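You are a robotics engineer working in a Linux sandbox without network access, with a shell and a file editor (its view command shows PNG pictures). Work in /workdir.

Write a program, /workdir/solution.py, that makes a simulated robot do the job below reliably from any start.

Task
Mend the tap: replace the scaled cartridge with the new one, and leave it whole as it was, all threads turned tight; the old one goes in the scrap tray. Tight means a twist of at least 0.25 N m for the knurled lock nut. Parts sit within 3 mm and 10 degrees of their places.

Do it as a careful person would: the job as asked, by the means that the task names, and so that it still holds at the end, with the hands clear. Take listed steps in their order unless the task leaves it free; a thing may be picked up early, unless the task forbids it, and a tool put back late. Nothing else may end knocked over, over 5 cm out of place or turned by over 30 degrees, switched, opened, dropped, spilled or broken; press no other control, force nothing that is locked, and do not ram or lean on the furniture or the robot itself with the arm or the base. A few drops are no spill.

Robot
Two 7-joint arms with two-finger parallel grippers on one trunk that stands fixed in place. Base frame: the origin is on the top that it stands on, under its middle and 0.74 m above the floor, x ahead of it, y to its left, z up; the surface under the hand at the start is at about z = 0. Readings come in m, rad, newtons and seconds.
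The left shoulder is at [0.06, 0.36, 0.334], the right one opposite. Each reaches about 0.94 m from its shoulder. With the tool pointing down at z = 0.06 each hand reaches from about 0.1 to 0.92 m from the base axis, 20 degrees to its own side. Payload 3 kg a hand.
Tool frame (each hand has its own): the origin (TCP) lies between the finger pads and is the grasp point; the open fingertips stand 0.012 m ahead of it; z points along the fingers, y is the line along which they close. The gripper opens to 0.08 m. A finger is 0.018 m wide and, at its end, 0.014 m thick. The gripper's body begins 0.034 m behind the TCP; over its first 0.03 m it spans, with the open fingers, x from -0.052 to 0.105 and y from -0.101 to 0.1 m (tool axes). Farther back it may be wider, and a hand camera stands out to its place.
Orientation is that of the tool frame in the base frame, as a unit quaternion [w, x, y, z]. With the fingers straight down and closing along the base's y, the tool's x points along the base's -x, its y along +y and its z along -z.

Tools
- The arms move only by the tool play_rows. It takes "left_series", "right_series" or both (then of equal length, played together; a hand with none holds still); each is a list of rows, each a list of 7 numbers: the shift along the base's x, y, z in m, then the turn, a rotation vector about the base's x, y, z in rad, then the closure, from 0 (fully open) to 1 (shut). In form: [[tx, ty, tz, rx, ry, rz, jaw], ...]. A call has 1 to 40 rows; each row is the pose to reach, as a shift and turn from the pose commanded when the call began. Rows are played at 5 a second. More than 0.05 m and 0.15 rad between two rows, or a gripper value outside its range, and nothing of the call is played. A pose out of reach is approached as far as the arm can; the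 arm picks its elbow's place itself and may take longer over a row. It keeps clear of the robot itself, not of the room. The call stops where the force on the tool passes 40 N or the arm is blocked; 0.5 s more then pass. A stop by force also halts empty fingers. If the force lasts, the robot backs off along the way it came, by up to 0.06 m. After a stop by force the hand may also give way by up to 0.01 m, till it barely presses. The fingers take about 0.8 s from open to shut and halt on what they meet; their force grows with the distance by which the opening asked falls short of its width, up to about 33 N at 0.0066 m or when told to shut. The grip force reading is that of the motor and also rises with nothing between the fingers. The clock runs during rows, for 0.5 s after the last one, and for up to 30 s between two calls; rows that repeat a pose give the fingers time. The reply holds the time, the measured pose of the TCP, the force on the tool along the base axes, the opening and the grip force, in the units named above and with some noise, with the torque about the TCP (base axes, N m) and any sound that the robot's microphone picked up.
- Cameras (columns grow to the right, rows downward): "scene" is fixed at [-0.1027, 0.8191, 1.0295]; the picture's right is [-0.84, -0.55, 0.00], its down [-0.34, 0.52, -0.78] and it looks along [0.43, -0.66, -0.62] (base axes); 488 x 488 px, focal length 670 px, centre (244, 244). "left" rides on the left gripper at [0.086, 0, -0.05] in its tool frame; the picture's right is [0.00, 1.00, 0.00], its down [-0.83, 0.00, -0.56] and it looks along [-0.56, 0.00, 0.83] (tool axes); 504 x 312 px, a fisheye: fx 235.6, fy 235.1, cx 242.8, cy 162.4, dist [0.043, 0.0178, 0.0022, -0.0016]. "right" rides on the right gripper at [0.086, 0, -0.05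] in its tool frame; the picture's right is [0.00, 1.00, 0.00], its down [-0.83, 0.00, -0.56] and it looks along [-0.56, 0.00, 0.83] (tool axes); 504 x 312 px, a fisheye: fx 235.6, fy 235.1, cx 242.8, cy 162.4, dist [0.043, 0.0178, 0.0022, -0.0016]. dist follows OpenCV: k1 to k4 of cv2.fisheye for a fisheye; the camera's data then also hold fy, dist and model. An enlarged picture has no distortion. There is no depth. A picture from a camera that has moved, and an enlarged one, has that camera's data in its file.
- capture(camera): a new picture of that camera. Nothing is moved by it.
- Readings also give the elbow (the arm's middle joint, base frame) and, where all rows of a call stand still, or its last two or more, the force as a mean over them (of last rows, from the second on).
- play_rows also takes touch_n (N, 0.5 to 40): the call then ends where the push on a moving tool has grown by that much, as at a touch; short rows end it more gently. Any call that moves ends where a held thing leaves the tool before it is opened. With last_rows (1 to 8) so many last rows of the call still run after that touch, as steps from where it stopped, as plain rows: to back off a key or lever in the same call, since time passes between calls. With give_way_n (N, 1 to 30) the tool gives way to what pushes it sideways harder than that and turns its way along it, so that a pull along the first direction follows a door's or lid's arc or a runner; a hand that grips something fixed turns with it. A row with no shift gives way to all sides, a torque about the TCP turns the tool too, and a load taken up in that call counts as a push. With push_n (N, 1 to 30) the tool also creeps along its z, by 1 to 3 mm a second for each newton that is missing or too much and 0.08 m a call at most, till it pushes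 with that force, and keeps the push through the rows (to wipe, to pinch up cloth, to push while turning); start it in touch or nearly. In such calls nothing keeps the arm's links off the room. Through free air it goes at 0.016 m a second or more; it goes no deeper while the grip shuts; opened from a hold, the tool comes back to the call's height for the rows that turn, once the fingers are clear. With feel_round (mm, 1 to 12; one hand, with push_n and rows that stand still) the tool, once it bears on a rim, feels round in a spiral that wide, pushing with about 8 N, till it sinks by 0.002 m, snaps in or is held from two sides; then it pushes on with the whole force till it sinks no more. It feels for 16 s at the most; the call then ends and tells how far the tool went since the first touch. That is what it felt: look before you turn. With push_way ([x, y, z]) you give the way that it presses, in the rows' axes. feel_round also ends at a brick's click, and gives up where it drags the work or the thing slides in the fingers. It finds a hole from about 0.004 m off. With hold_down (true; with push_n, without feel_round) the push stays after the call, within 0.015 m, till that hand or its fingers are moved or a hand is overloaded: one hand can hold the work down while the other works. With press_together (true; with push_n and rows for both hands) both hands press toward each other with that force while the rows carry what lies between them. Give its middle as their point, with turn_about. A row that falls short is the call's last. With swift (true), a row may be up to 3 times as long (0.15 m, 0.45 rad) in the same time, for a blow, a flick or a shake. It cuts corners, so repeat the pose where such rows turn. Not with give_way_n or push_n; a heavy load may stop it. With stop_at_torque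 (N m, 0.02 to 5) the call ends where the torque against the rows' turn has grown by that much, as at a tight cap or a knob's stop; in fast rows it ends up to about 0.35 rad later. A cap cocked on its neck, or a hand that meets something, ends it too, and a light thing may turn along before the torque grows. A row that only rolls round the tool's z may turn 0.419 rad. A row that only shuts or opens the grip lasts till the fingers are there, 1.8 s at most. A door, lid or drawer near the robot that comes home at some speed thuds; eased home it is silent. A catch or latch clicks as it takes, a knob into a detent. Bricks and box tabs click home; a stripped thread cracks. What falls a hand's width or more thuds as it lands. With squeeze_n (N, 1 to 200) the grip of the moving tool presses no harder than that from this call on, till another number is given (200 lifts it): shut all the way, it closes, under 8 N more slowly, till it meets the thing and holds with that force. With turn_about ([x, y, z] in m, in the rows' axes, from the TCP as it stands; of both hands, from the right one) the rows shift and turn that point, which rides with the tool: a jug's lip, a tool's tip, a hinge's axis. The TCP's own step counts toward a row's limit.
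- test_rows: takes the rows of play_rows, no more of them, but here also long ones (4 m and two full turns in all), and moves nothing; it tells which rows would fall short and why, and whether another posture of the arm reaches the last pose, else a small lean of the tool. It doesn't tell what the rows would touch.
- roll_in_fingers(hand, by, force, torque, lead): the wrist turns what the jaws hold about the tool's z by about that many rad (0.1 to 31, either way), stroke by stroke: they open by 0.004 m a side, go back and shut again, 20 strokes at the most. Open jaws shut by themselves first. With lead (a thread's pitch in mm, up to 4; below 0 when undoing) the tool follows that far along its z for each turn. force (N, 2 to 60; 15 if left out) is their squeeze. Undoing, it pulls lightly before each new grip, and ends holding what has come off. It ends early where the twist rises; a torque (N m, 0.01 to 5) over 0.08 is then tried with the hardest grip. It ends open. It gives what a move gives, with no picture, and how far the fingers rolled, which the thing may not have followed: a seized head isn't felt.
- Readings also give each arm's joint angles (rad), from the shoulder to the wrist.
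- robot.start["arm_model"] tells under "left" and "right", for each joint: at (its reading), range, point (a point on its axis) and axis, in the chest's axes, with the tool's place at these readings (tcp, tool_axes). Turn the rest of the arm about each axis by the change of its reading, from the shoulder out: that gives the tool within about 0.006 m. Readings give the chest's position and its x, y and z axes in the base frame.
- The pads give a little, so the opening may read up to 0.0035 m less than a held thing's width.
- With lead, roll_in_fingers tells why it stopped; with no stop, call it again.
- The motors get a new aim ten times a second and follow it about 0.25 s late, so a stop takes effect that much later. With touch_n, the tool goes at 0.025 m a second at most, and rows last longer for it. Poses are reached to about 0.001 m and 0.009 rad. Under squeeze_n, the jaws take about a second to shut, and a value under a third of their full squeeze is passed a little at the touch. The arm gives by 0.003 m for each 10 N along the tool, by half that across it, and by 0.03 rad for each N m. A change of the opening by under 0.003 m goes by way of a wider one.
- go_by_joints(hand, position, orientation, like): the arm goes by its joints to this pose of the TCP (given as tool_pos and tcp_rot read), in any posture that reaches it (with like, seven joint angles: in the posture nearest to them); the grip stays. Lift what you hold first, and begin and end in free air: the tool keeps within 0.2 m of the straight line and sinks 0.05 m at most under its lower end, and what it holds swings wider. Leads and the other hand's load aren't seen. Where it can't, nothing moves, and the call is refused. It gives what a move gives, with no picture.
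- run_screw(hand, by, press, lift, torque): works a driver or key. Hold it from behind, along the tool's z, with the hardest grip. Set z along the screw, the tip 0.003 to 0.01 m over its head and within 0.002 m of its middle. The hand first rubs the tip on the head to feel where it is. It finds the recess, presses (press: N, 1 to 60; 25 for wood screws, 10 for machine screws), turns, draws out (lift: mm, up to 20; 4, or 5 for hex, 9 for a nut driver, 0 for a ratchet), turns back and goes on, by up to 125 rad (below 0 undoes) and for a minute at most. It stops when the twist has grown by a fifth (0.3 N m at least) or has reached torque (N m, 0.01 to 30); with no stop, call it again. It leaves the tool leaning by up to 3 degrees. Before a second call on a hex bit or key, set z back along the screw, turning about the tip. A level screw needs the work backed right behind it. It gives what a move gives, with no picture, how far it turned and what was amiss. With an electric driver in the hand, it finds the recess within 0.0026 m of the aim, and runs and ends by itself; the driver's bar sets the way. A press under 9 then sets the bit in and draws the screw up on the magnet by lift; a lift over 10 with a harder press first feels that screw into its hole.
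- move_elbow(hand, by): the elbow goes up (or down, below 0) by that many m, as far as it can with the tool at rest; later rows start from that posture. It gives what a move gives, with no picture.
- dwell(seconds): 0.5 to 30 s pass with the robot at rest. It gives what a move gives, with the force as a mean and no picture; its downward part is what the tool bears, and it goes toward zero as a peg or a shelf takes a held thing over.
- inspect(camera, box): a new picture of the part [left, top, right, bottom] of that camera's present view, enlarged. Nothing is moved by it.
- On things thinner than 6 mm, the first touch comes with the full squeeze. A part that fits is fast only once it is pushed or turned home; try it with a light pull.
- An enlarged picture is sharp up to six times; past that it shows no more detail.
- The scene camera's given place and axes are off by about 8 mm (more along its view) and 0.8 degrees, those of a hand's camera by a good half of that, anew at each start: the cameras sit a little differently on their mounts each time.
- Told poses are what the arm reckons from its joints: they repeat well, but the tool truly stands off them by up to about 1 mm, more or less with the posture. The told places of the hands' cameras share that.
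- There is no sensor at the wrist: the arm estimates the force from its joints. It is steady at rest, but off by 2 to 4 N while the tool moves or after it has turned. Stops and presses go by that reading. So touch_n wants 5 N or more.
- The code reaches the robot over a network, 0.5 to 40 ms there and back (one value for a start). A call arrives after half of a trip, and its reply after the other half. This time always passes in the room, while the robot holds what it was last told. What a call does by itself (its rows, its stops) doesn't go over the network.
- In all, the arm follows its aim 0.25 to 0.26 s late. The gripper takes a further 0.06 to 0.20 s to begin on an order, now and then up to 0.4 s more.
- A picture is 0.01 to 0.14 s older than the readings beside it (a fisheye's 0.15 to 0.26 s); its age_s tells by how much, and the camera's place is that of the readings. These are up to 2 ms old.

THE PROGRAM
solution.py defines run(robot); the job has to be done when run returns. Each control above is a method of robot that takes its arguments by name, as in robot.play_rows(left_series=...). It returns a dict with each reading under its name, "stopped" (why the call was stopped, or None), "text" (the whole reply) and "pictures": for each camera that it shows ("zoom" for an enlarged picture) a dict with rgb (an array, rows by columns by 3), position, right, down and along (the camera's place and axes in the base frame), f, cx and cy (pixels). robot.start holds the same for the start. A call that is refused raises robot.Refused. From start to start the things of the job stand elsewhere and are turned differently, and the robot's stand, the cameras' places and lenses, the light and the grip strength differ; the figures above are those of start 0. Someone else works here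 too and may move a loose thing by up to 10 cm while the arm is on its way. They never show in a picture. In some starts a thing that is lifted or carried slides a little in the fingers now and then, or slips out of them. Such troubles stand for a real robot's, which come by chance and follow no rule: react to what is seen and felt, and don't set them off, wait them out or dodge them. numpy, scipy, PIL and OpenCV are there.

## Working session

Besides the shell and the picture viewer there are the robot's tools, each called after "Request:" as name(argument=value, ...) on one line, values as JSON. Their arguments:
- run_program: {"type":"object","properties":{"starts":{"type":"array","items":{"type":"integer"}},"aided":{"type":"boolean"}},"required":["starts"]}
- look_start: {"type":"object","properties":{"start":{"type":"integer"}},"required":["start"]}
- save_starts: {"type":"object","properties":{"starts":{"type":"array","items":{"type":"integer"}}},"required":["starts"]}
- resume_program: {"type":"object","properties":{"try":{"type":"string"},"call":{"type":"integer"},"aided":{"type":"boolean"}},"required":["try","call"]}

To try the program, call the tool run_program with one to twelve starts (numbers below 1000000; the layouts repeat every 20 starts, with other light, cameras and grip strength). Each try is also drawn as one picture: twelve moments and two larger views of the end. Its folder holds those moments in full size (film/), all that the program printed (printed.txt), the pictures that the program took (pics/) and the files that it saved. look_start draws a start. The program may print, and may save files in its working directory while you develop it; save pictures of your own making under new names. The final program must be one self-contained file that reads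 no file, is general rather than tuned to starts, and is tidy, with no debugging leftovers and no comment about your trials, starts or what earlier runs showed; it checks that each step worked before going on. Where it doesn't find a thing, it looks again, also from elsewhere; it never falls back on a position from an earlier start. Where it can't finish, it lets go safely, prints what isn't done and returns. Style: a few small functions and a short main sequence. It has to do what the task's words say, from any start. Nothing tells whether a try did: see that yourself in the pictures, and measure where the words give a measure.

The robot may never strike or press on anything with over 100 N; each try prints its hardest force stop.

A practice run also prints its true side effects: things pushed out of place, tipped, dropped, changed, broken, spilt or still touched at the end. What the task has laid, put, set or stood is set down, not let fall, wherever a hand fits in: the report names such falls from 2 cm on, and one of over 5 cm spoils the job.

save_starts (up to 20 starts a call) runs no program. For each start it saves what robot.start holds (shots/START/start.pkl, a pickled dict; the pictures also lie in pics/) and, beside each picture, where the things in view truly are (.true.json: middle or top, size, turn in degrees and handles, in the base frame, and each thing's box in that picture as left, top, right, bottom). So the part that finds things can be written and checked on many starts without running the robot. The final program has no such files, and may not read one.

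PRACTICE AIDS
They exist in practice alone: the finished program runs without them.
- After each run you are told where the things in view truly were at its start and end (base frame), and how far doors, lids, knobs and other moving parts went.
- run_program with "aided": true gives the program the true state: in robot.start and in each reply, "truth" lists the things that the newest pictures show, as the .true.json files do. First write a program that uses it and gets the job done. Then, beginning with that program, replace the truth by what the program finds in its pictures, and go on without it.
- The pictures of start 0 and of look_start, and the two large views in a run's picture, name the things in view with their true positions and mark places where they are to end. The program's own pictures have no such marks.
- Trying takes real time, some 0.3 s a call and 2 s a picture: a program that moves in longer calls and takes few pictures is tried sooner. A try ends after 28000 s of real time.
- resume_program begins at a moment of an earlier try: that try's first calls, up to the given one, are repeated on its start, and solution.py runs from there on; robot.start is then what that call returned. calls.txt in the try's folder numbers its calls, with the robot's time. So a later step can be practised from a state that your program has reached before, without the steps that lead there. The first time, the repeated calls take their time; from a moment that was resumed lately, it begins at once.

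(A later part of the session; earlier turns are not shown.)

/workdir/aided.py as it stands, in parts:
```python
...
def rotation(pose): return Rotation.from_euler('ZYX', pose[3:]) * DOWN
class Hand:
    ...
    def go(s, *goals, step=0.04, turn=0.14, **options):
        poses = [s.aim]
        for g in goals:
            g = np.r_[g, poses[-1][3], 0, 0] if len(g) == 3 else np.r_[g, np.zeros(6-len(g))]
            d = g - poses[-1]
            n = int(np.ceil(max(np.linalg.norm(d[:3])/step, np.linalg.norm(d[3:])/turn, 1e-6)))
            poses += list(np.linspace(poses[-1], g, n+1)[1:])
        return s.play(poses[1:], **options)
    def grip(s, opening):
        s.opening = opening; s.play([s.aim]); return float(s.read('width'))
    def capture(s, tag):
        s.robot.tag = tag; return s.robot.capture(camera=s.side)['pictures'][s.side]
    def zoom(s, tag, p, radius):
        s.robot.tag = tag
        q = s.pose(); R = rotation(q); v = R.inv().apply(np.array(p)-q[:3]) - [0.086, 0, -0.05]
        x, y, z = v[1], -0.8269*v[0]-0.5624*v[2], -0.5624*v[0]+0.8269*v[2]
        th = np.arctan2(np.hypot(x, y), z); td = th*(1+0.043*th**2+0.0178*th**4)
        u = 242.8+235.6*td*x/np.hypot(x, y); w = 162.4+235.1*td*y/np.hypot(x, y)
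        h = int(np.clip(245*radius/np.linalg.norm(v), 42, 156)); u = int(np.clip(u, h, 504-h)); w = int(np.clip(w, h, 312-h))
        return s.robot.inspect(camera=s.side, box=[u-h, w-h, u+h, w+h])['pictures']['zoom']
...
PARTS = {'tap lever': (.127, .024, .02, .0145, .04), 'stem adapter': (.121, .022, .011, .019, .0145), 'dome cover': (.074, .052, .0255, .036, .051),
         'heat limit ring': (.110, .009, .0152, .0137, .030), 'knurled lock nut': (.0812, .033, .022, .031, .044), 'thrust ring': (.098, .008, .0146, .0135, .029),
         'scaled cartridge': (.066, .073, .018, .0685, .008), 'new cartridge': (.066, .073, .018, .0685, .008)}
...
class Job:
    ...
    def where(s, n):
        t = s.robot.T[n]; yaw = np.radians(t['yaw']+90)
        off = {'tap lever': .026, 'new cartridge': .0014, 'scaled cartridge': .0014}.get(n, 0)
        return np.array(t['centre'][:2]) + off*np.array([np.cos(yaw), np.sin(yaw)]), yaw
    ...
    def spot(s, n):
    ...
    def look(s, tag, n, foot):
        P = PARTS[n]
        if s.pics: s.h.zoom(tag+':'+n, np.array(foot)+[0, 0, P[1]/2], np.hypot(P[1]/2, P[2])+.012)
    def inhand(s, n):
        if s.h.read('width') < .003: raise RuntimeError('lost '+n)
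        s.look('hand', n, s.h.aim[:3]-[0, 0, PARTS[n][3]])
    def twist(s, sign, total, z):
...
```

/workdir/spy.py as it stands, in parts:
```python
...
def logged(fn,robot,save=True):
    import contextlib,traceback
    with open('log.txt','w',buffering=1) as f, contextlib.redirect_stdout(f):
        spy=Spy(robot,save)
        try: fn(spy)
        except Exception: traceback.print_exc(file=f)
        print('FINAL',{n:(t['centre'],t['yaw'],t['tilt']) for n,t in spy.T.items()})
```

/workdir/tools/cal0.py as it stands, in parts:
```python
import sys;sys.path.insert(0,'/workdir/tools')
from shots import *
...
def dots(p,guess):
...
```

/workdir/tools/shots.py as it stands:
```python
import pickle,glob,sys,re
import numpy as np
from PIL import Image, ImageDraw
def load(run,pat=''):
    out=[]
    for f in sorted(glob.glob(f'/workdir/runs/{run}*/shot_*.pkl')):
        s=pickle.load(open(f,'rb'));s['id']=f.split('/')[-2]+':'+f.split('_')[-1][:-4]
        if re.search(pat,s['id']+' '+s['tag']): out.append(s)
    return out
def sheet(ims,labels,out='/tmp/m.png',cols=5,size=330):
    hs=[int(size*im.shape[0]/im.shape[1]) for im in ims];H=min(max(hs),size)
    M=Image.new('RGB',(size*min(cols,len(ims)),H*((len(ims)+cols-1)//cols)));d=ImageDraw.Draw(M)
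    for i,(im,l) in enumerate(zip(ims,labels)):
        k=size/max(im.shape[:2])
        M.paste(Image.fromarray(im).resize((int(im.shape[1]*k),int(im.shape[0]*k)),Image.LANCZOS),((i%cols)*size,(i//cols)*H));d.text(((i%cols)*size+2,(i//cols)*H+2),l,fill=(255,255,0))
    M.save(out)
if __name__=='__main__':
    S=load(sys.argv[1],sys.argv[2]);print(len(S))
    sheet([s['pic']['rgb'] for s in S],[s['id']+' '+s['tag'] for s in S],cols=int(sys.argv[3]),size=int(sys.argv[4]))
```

View /tmp/m2.png

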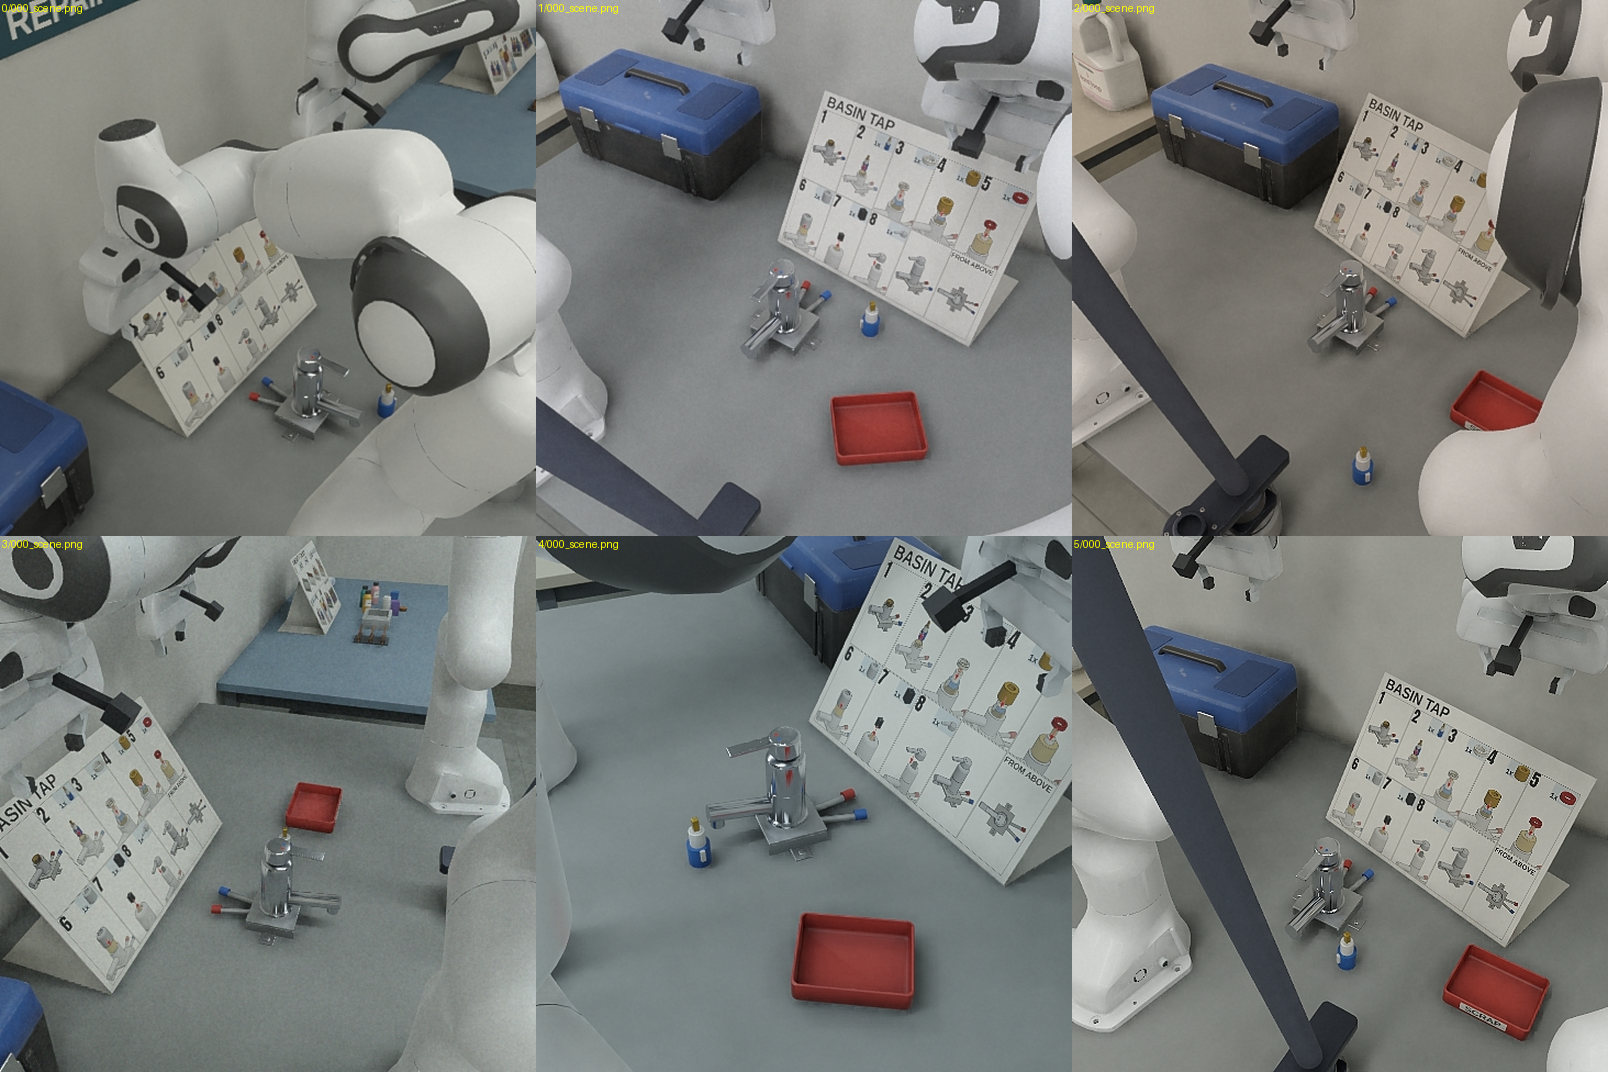

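```bash
cd /workdir && cat > solution.py <<'EOF'
import sys; sys.path.insert(0,'/workdir')
from spy import logged
import aided, numpy as np
from aided import *
def view(h,tag,p,yaw,pitch,dist,radius):
    pose=np.array([0,0,0,yaw,pitch,0.]);R=rotation(pose)
    pose[:3]=p-R.apply(np.array([.086,0,-.05])+dist*np.array([-.5624,0,.8269]))
    h.go(pose);h.reply=h.robot.dwell(seconds=.5)
    return h.zoom(tag,p,radius) if radius else h.capture(tag)
def exp(robot):
    J=aided.Job(robot,True);h=J.h;sg=1 if h.side=='right' else -1
    o=Hand(robot,'left' if sg>0 else 'right');o.reply=robot.read;o.aim=o.pose();home=o.aim.copy()
    for dx, dy, z, yaw, pitch in [(0, 0, .3, 0, 0), (0, 0, .2, 0, 0), (0, 0, .2, 1.6, 0), (0, 0, .2, 3.14, 0), (0, .05, .19, 0, 0), (0, -.05, .19, 0, 0), (.06, 0, .19, 0, 0), (0, 0, .19, 0, .5), (0, 0, .165, 0, 0)]:
        h.go([*(J.tap+[dx, dy]), z, yaw*sg, pitch]); h.reply=robot.dwell(seconds=.5);h.zoom('calib', [*J.tap, .151], .03)
    print(h.reply['text'])
    h.go([*J.tap,.3])
    view(h,'tap',np.r_[J.tap,.03],0,.6,.33,.15)
    view(h,'tap',np.r_[J.tap,.06],sg*1.57,-.5,.3,.15)
    h.go([*h.aim[:2],.35,h.aim[3]])
    view(h,'mast',np.r_[.1,0,.05],0,.6,.33,.15)
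    view(h,'mast',np.r_[.05,0,.08],sg*3.14,-.4,.28,.15)
    h.go([*h.aim[:2],.35,h.aim[3]])
    for n in list(PARTS)[:7]:
        seat,H,r,g,w=PARTS[n];h.opening=min(.08,w+.02);rad=np.hypot(H/2,r)+.008
        h.go([*h.aim[:2],.22]);
        view(h,'top:'+n,np.r_[J.tap,seat+H/2],0,.6,.16,rad if 'lever' not in n else .08)
        view(h,'side:'+n,np.r_[J.tap,seat+H/2],sg*1.57,-.6,.2,rad if 'lever' not in n else .08)
        h.go([*h.aim[:2],.22,*h.aim[3:]],[*J.tap,.22,0],[*J.tap,max(.16,seat+g+.04)]);robot.dwell(seconds=.5);J.look('seat',n,[*J.tap,seat])
        if 'nut' in n:
            h.go([*J.tap, .077+g], step=.015); J.twist(1, 3.7*2*np.pi, .077+g)
        h.go([*J.tap,seat+g],step=.015);print(n,h.grip(0));robot.dwell(seconds=.5);J.look('grip',n,[*J.tap,seat])
        h.go([*J.tap,seat+g+.012],step=.002);h.go([*J.tap,.15+g],step=.015);robot.dwell(seconds=.5);J.inhand(n)
        if n in('tap lever','dome cover','knurled lock nut','scaled cartridge','stem adapter'):
            h.go([*J.tap,.4],[.4,-sg*.02,.4,0,0,sg*1.57]);c=np.array([.4,sg*(g-.02),.4])
            view(o,'under:'+n,c,-sg*1.57,-.97,.2,.04 if 'lever' not in n else .08)
            if 'adapter' in n:
                o.zoom('front',c,.14);h.go([.4,-sg*.12,.36,0]);robot.dwell(seconds=.5);o.zoom('handside',c,.12);h.go([.4,-sg*.02,.38,sg*1.57]);robot.dwell(seconds=.5);o.zoom('handback',c,.12)
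                h.go([.4,-sg*.02,.4,sg*1.57]);robot.dwell(seconds=.5);o.zoom('finger',c,.04);h.go([.4,-sg*.04,.4,0]);robot.dwell(seconds=.5);o.zoom('finger',c,.04)
            o.go(home);h.go([*J.tap,.35,0])
        xy,yaw=J.spot(n)
        h.go([*xy,.2+g,yaw]);h.go([*xy,g+.02],[*xy,g+.008]);robot.dwell(seconds=.5);J.inhand(n)
        h.go([*xy,g-.004],touch_n=6,step=.0015);h.grip(min(.08,w+.02));J.out.append(n)
        h.go([*xy,g+.05]);robot.dwell(seconds=.5);J.look('table',n,[*xy,0]);h.go([*xy,.2])
        view(h,'tabletop:'+n,np.r_[xy,H/2],0,.6,.22,.12)
    view(h,'top:socket',np.r_[J.tap,.08],0,.6,.16,.035)
    view(h,'side:socket',np.r_[J.tap,.08],0,-.5,.2,.035)
    h.go([*h.aim[:2],.25,*h.aim[3:]])
    xy,yaw=J.where('new cartridge')
    view(h,'tabletop:new cartridge',np.r_[xy,.035],0,.6,.22,.05)
    view(h,'table:new cartridge',np.r_[xy,.035],0,0,.2,.05)
    for y in (-.12, .2):
        h.go([*h.aim[:2], .38], [.36, y, .38, 0, .6]);robot.dwell(seconds=.5); h.capture('survey'); robot.inspect(camera=h.side,box=[60,0,430,260])
def run(robot): logged(exp,robot)
EOF
```

```text
(no output)
```

Request:
run_program(starts=[9,0], aided=true)

```text
start 9: the program ran to its end; ended at 489 s after 352 calls; force stops 0; side effects: none; picture: runs/019_start9/film.png
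truly, at the start (base frame, m): new cartridge middle [0.364, 0.067, 0.037], turned 151.0 degrees; tap lever middle [0.349, 0.2, 0.14], turned -90.0 degrees; dome cover middle [0.375, 0.2, 0.1], turned -90.0 degrees; scrap top [0.365, -0.1, 0.004], turned -90.0 degrees; leaflet middle [0.641, 0.15, 0.133], turned -96.0 degrees; scrap tray middle [0.365, -0.1, 0.015], turned -90.0 degrees; tool box lid middle [0.664, 0.72, 0.167], turned to -0.0 degrees (shut 0.0, open 105.0)
truly, at the end (base frame, m): new cartridge middle [0.364, 0.067, 0.037], turned 151.0 degrees; thrust ring middle [0.14, 0.161, 0.004], turned 0.0 degrees; heat limit ring middle [0.14, 0.1, 0.005], turned -90.0 degrees; stem adapter middle [0.2, 0.121, 0.011], turned -45.0 degrees; tap lever middle [0.234, 0.04, 0.012], turned -90.0 degrees; knurled lock nut middle [0.46, 0.0, 0.017], turned -130.0 degrees; dome cover middle [0.24, -0.061, 0.026], turned -90.0 degrees; scaled cartridge middle [0.279, 0.119, 0.037], turned -45.0 degrees; scrap top [0.365, -0.1, 0.004], turned -90.0 degrees; leaflet middle [0.641, 0.15, 0.133], turned -96.0 degrees; tool box lid middle [0.664, 0.72, 0.167], turned to -0.0 degrees (shut 0.0, open 105.0)
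truly, parts that move: tool box lid turns from 0 (shut) to 105 (open) degrees: -0 at the start, -0 to -0 on the way, -0 at the end

start 0: the program ran to its end; ended at 497 s after 352 calls; force stops 0; side effects: none; picture: runs/019_start0/film.png
truly, at the start (base frame, m): new cartridge middle [0.208, -0.03, 0.037], turned -42.0 degrees; tap lever middle [0.299, 0.05, 0.14], turned -90.0 degrees; dome cover middle [0.325, 0.05, 0.1], turned -90.0 degrees; scrap top [0.186, -0.169, 0.004], turned -23.0 degrees; leaflet middle [0.559, -0.004, 0.133], turned -92.0 degrees; tool box lid middle [0.614, 0.57, 0.167], turned to -0.0 degrees (shut 0.0, open 105.0)
truly, at the end (base frame, m): new cartridge middle [0.208, -0.03, 0.037], turned -42.0 degrees; thrust ring middle [0.4, 0.33, 0.004], turned -90.0 degrees; heat limit ring middle [0.4, 0.25, 0.005], turned -90.0 degrees; stem adapter middle [0.32, -0.11, 0.011], turned -90.0 degrees; tap lever middle [0.339, 0.196, 0.012], turned -180.0 degrees; knurled lock nut middle [0.319, -0.229, 0.017], turned -128.0 degrees; dome cover middle [0.38, -0.15, 0.026], turned -90.0 degrees; scaled cartridge middle [0.139, -0.009, 0.037], turned -135.0 degrees; scrap top [0.186, -0.169, 0.004], turned -23.0 degrees; leaflet middle [0.559, -0.004, 0.133], turned -92.0 degrees
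truly, parts that move: tool box lid turns from 0 (shut) to 105 (open) degrees: -0 at the start, -0 to -0 on the way, -0 at the end
```

```bash
cd /workdir && cut -c1-220 runs/019_start9/log.txt | head -50; python tools/shots.py 019_start9 ' tap$|mast|under|front|handside|handback|finger|socket' 4 420
```

```text
right
time_s: 30.3
left_tool_pos: [0.3298, 0.6192, 0.4197]
left_tcp_rot: [0.0, 0.0, 1.0, 0.0]
left_wrist_force: [0.4, -0.4, -1.2]
left_mean force: [0.28, -0.3, -1.23]
left_moment: [0.24, 0.12, 0.01]
left_width: 0.0799
left_gripper_force: 0.1
left_joint angles: [-0.354, -0.625, -0.33, 2.405, -0.195, 1.339, -0.579]
left_elbow: [-0.063, 0.3431, 0.6361]
right_tool_pos: [0.3752, 0.2004, 0.1652]
right_tcp_rot: [0.001, 0.0, 1.0, 0.001]
right_wrist_force: [1.7, -0.6, 2.6]
right_mean force: [1.6, -0.29, 2.47]
right_moment: [-0.04, -0.01, 0.0]
right_width: 0.0799
right_gripper_force: 0.1
right_joint angles: [0.892, 0.487, 0.182, 1.85, -0.117, 0.813, 1.133]
right_elbow: [0.1859, -0.1802, 0.5761]
chest position: [-0.0002, 0.0001, 0.334]
chest axes: [[1.0, 0.0, 0.0], [0.0, 1.0, 0.0], [0.0, 0.0, 1.0]]
tap lever 0.0398
   ~~ 62 81.0 tap lever in hand [26.6 -0.1  2.6 -0.1  3. ] -> [ 26.5  -0.4   2.  -42.7  90. ] at [0.373, -0.018, 0.4]
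   ~~ 63 85.0 tap lever in hand [ 26.5  -0.4   2.  -42.7  90. ] -> [26.6  0.2  2.6 86.2 90. ] at [0.373, -0.017, 0.4]
   ~~ 67 92.4 tap lever in hand [26.8  0.1  2.6 86.2 90. ] -> [26.1  0.1  2.  -0.2  3. ] at [0.349, 0.2, 0.348]
stem adapter 0.0143
   ~~ 99 130.3 stem adapter in hand [-0.5  0.   8.3  0.1  0. ] -> [  -0.5    0.6    8.8 -128.9   90. ] at [0.4, -0.011, 0.401]
   ~~ 100 133.6 stem adapter in hand [  -0.5    0.6    8.8 -128.9   90. ] -> [ -0.5  -0.1   8.8 134.2  90. ] at [0.4, -0.011, 0.4]
   ~~ 104 137.6 stem adapter in hand [ -0.3  -0.1   8.9 134.1  90. ] -> [ 0.1 -0.2  8.4  0.1  0. ] at [0.4, -0.121, 0.352]
dome cover 0.0507
   !! 145 ['heard: pop']
   ~~ 149 193.2 dome cover in hand [-0.3 -0.1  9.9  0.   0. ] -> [  0.2  -0.1   9.9 -32.9  90. ] at [0.4, -0.01, 0.4]
   ~~ 150 196.5 dome cover in hand [  0.2  -0.1   9.9 -32.9  90. ] -> [ 0.2  0.1 10.1 96.1 90. ] at [0.4, -0.01, 0.4]
   ~~ 154 204.5 dome cover in hand [-0.1  0.2  9.6 95.1 90. ] -> [-0.2 -0.3  9.4  0.   0. ] at [0.375, 0.2, 0.34]
heat limit ring 0.0303
  twist [(-0.68, -170.0)] 29.8
  twist [(-0.52, 109.0)] 28.9
  twist [(-0.52, 29.0)] 29.8
  twist [(-0.48, -50.0)] 29.7
  twist [(-0.38, -130.0)] 30.2
knurled lock nut 0.0435
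   ~~ 245 354.9 knurled lock nut in hand [ -0.2   0.2  14.7 -39.9   0. ] -> [  0.3  -0.1  14.4 -89.7  89. ] at [0.399, -0.005, 0.4]
   ~~ 250 367.0 knurled lock nut in hand [ -0.5   0.5  14.3 -88.8  89. ] -> [ -0.1  -0.1  14.3 -40.    0. ] at [0.376, 0.2, 0.336]
thrust ring 0.0292
scaled cartridge 0.0075
   ~~ 313 443.7 scaled cartridge in hand [ 1.4 -0.4 32.   0.   0. ] -> [ 2.4 -0.  32.4  0.  89. ] at [0.397, 0.013, 0.4]
   ~~ 314 447.2 scaled cartridge in hand [ 2.4 -0.  32.4  0.  89. ] -> [ 1.8 -0.1 32.7 12.9 90. ] at [0.398, 0.013, 0.4]
   ~~ 318 454.6 scaled cartridge in hand [ 1.7  0.  32.5 13.9 90. ] -> [ 2.2 -0.2 32.6  0.   0. ] at [0.373, 0.2, 0.317]
FINAL {'new cartridge': ([0.364, 0.067, 0.037], 151.0, 0), 'tap lever': ([0.234, 0.04, 0.012], -90.0, 0), 'dome cover': ([0.24, -0.061, 0.026], -90.0, 0), 'leaflet': ([0.641, 0.15, 0.133], -96.0, 0), 'scrap tray': ([0.36
16
```

View /tmp/m.png

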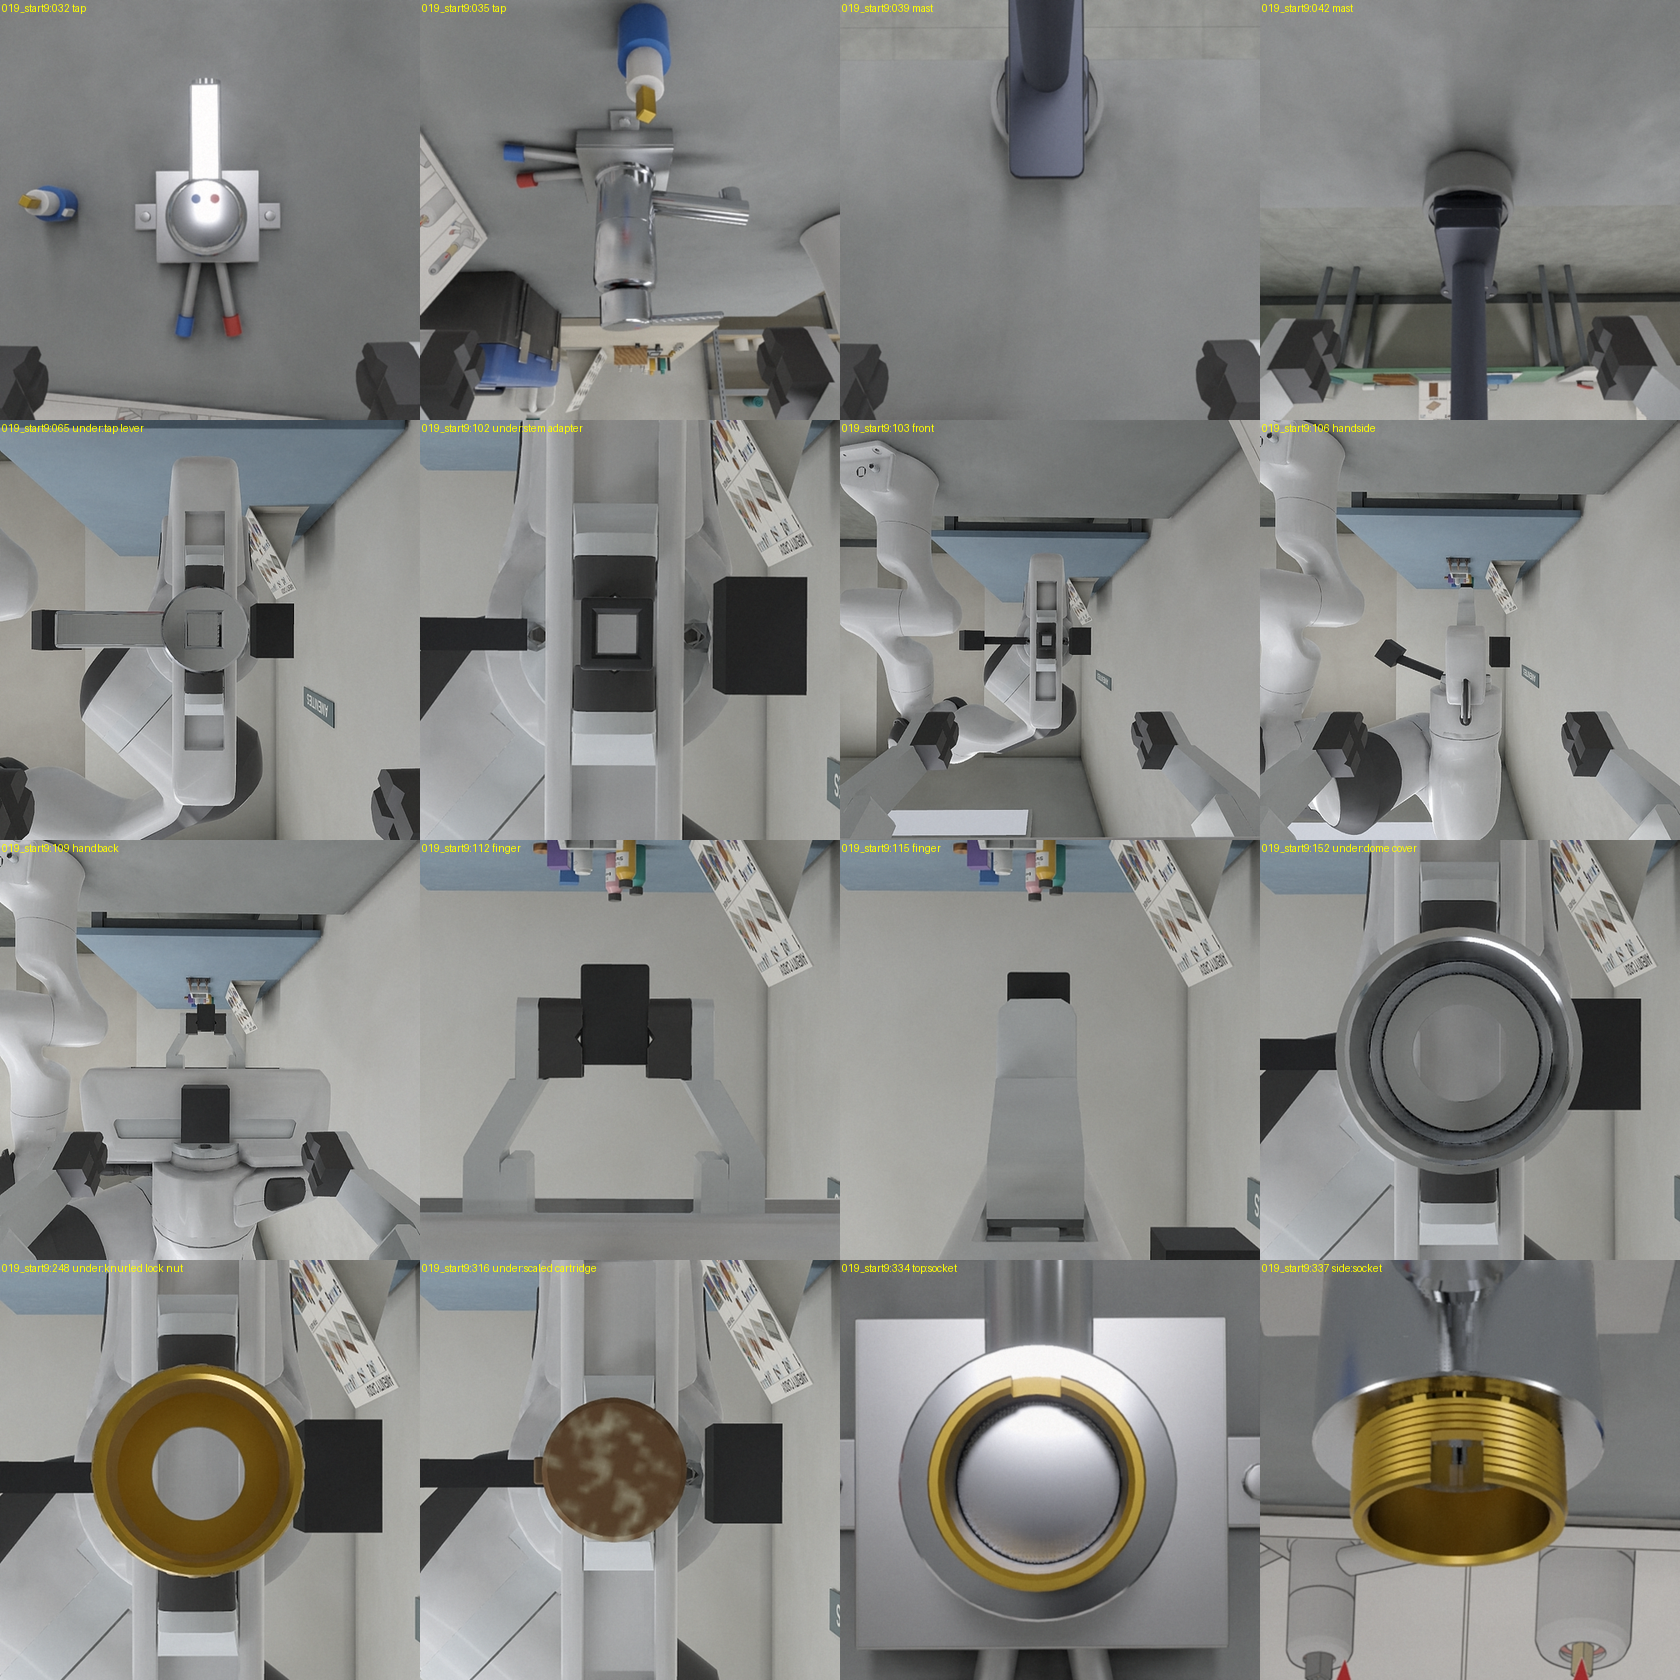

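```bash
cd /workdir && cat > tools/meas.py <<'EOF'
import sys;sys.path.insert(0,'/workdir/tools')
from cal0 import *
def side_of(s): return min(('left','right'),key=lambda d:np.linalg.norm(np.array(s['read'][d+'_tool_pos'])+Rot.from_quat(s['read'][d+'_tcp_rot'],scalar_first=True).apply([.086,0,-.05])-s['pic']['position']))
NOM=np.array([[0,1,0],[-.8269,0,-.5624],[-.5624,0,.8269]])
def told(s):
    p=s['pic'];A=np.array([p['right'],p['down'],p['along']]);R=A.T@NOM
    return A,np.array(s['read'][side_of(s)+'_tool_pos'])+R@[.086,0,-.05]
def calibrated(name):
    ALL=[s for s in load(name) if s['id'].startswith(name+':')];S=[s for s in ALL if s['tag']=='calib']
    tap=np.array([*S[0]['truth']['dome cover']['centre'][:2],0]);G=tap+np.array([[-.009,.005,.153],[-.009,-.005,.153]])
    U,sc=zip(*[dots(s['pic'],G) for s in S])
    def res(x):
        o=[]
        for s,u in zip(S,U):
            p=s['pic'];A,c=told(s)
            v=Rot.from_rotvec(x[3:6]).apply((x[6:12].reshape(2,3)-c)@A.T-x[:3])
            o.append((np.array([p['cx'],p['cy']])+p['f']*v[:,:2]/v[:,2:]-u-.5)/p['f']*v[:,2:]*1000)
        return np.ravel(o)
    f=least_squares(res,np.r_[np.zeros(6),G.ravel()],x_scale=.001);x=f.x
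    print(name,'t',x[:3]*1000,np.degrees(x[3:6]),'mid',(x[6:].reshape(2,3).mean(0)-tap)*1000,'rms',np.sqrt((f.fun.reshape(-1,4)**2).mean(1)))
    for s in ALL:
        A,c=told(s)
        if side_of(s)==side_of(S[0]): c=c+A.T@x[:3];A=Rot.from_rotvec(x[3:6]).as_matrix()@A
        s['A'],s['c'],s['tap']=A,c,tap
    return ALL
def proj(s,P):
    v=(P-s['c'])@s['A'].T;p=s['pic'];return np.array([p['cx'],p['cy']])-.5+p['f']*v[...,:2]/v[...,2:]
def rect(s,o,ex,ey,half,grid,n=560,gain=1):
    g=np.linspace(-half,half,n);X,Y=np.meshgrid(g,-g)
    u=proj(s,np.array(o)+X[...,None]*np.array(ex)+Y[...,None]*np.array(ey)).astype(np.float32)
    im=cv2.remap(s['pic']['rgb'],u[...,0],u[...,1],cv2.INTER_CUBIC);im=np.clip(im*float(gain),0,255).astype(np.uint8)
    for k in range(-int(half/grid),int(half/grid)+1):
        i=int(round((k*grid+half)/2/half*(n-1)));im[i,::4]=im[::4,i]=(0,255,0) if k else (255,0,255)
        cv2.putText(im,'%d'%round(k*grid*1000),(i+1,n-3),0,.35,(255,255,0));cv2.putText(im,'%d'%round(-k*grid*1000),(1,i-2),0,.35,(255,255,0))
    return im
EOF
cat > /tmp/c1.py <<'EOF'
import sys;sys.path.insert(0,'/workdir/tools')
from meas import *
calibrated('019_start0');S={s['id'][-3:]:s for s in calibrated('019_start9')};tap=S['032']['tap']
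X,Y,Z=np.eye(3);tp=lambda k:np.array(S[k]['read']['right_tool_pos'])
ims=[rect(S['032'],tap+[0,0,.015],X,Y,.12,.02),rect(S['035'],tap+[0,0,.08],X,Z,.12,.02),rect(S['039'],[0,0,.1],X,Y,.12,.02),
rect(S['106'],tp('106')+[0,0,.1],X,Z,.16,.02),rect(S['109'],tp('109')+[0,0,.1],X,Z,.16,.02),rect(S['112'],tp('112'),X,Z,.045,.005)]
sheet(ims,['tap top','tap side z0=80','mast z=.1','hand side z0=100','hand back z0=100','finger'],cols=3,size=560)
def tri(a,ua,b,ub):
    return least_squares(lambda P:np.r_[proj(S[a],P)-np.array(ua)*1.2,proj(S[b],P)-np.array(ub)*1.2],[.05,0,.1]).x*1000
print(tri('039',(206,176),'042',(208,228)),tri('039',(206,92),'042',(208,264)))
EOF
python /tmp/c1.py
```

```text
019_start0 t [ 1.79 -1.76  3.46] [-0.25  0.3  -0.17] mid [ -9.02  -0.19 152.7 ] rms [0.02 0.07 0.1  0.11 0.05 0.05 0.06 0.01 0.07]
019_start9 t [2.59 0.29 1.52] [-0.74 -0.12 -0.39] mid [ -9.13   0.18 152.43] rms [0.01 0.12 0.12 0.12 0.09 0.08 0.1  0.02 0.14]
[ 72.42  -0.33 106.83] [ 14.69   0.17 111.99]
```

View /tmp/m.png

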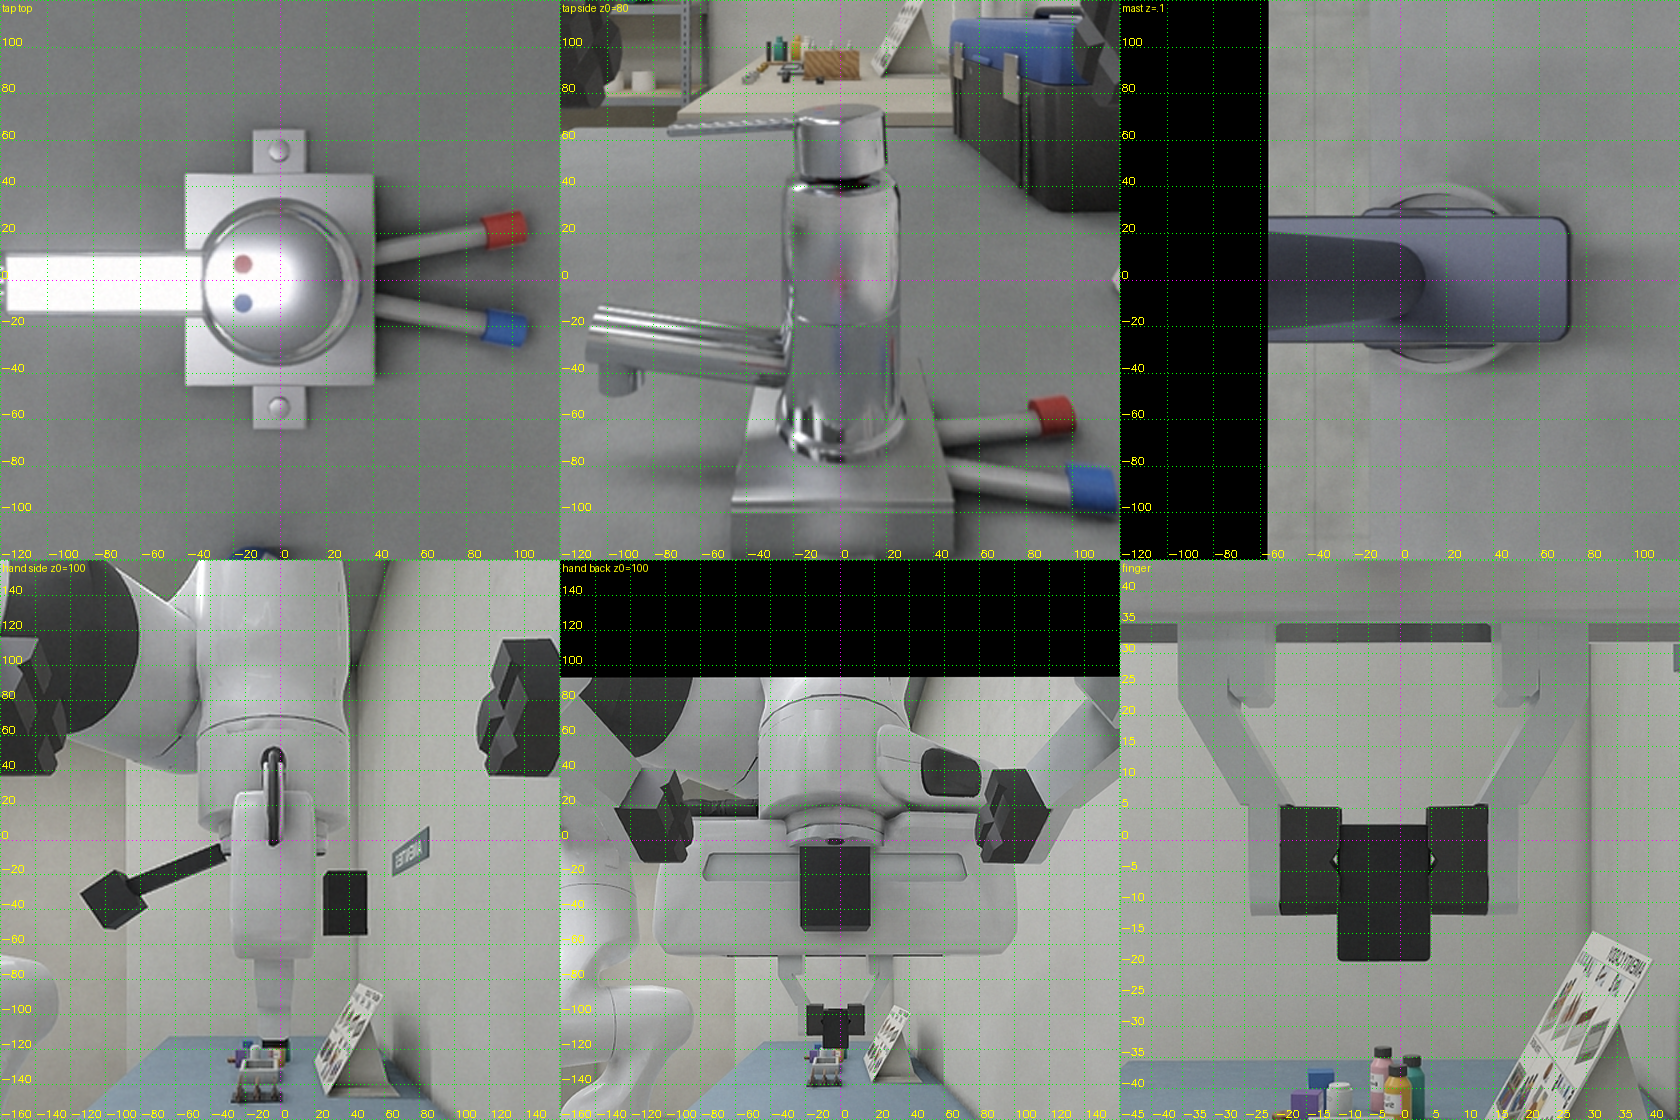

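```bash
cd /workdir
cat > /tmp/c1.py <<'EOF'
import sys;sys.path.insert(0,'/workdir/tools');sys.path.insert(0,'/workdir')
from meas import *
from aided import PARTS
S={s['tag']:s for s in calibrated('019_start9')};tap=S['tap']['tap']
X,Y,Z=np.eye(3);ims=[];lab=[]
for n in list(PARTS)[:7]:
    seat,H,r,g,w=PARTS[n];seat=.077 if 'nut' in n else seat
    half=.05 if 'lever' in n else max(H/2,r)+.006
    off=[-.027,0,0] if 'lever' in n else [0,0,0]
    ims+=[rect(S['top:'+n],tap+off+[0,0,seat+H],X,Y,half,.005,420),rect(S['side:'+n],tap+off+[0,0,round(seat+H/2,2)],X,Z,half+.004,.005,420)];lab+=[n,'z0=%g'%round(seat+H/2,2)]
ims+=[rect(S['top:socket'],tap+[0,0,.09],X,Y,.028,.005,420),rect(S['side:socket'],tap+[0,0,.08],Y,Z,.028,.005,420)];lab+=['sock','z0=80']
sheet(ims,lab,cols=4,size=420)
EOF
python /tmp/c1.py
```

```text
019_start9 t [2.59 0.29 1.52] [-0.74 -0.12 -0.39] mid [ -9.13   0.18 152.43] rms [0.01 0.12 0.12 0.12 0.09 0.08 0.1  0.02 0.14]
```

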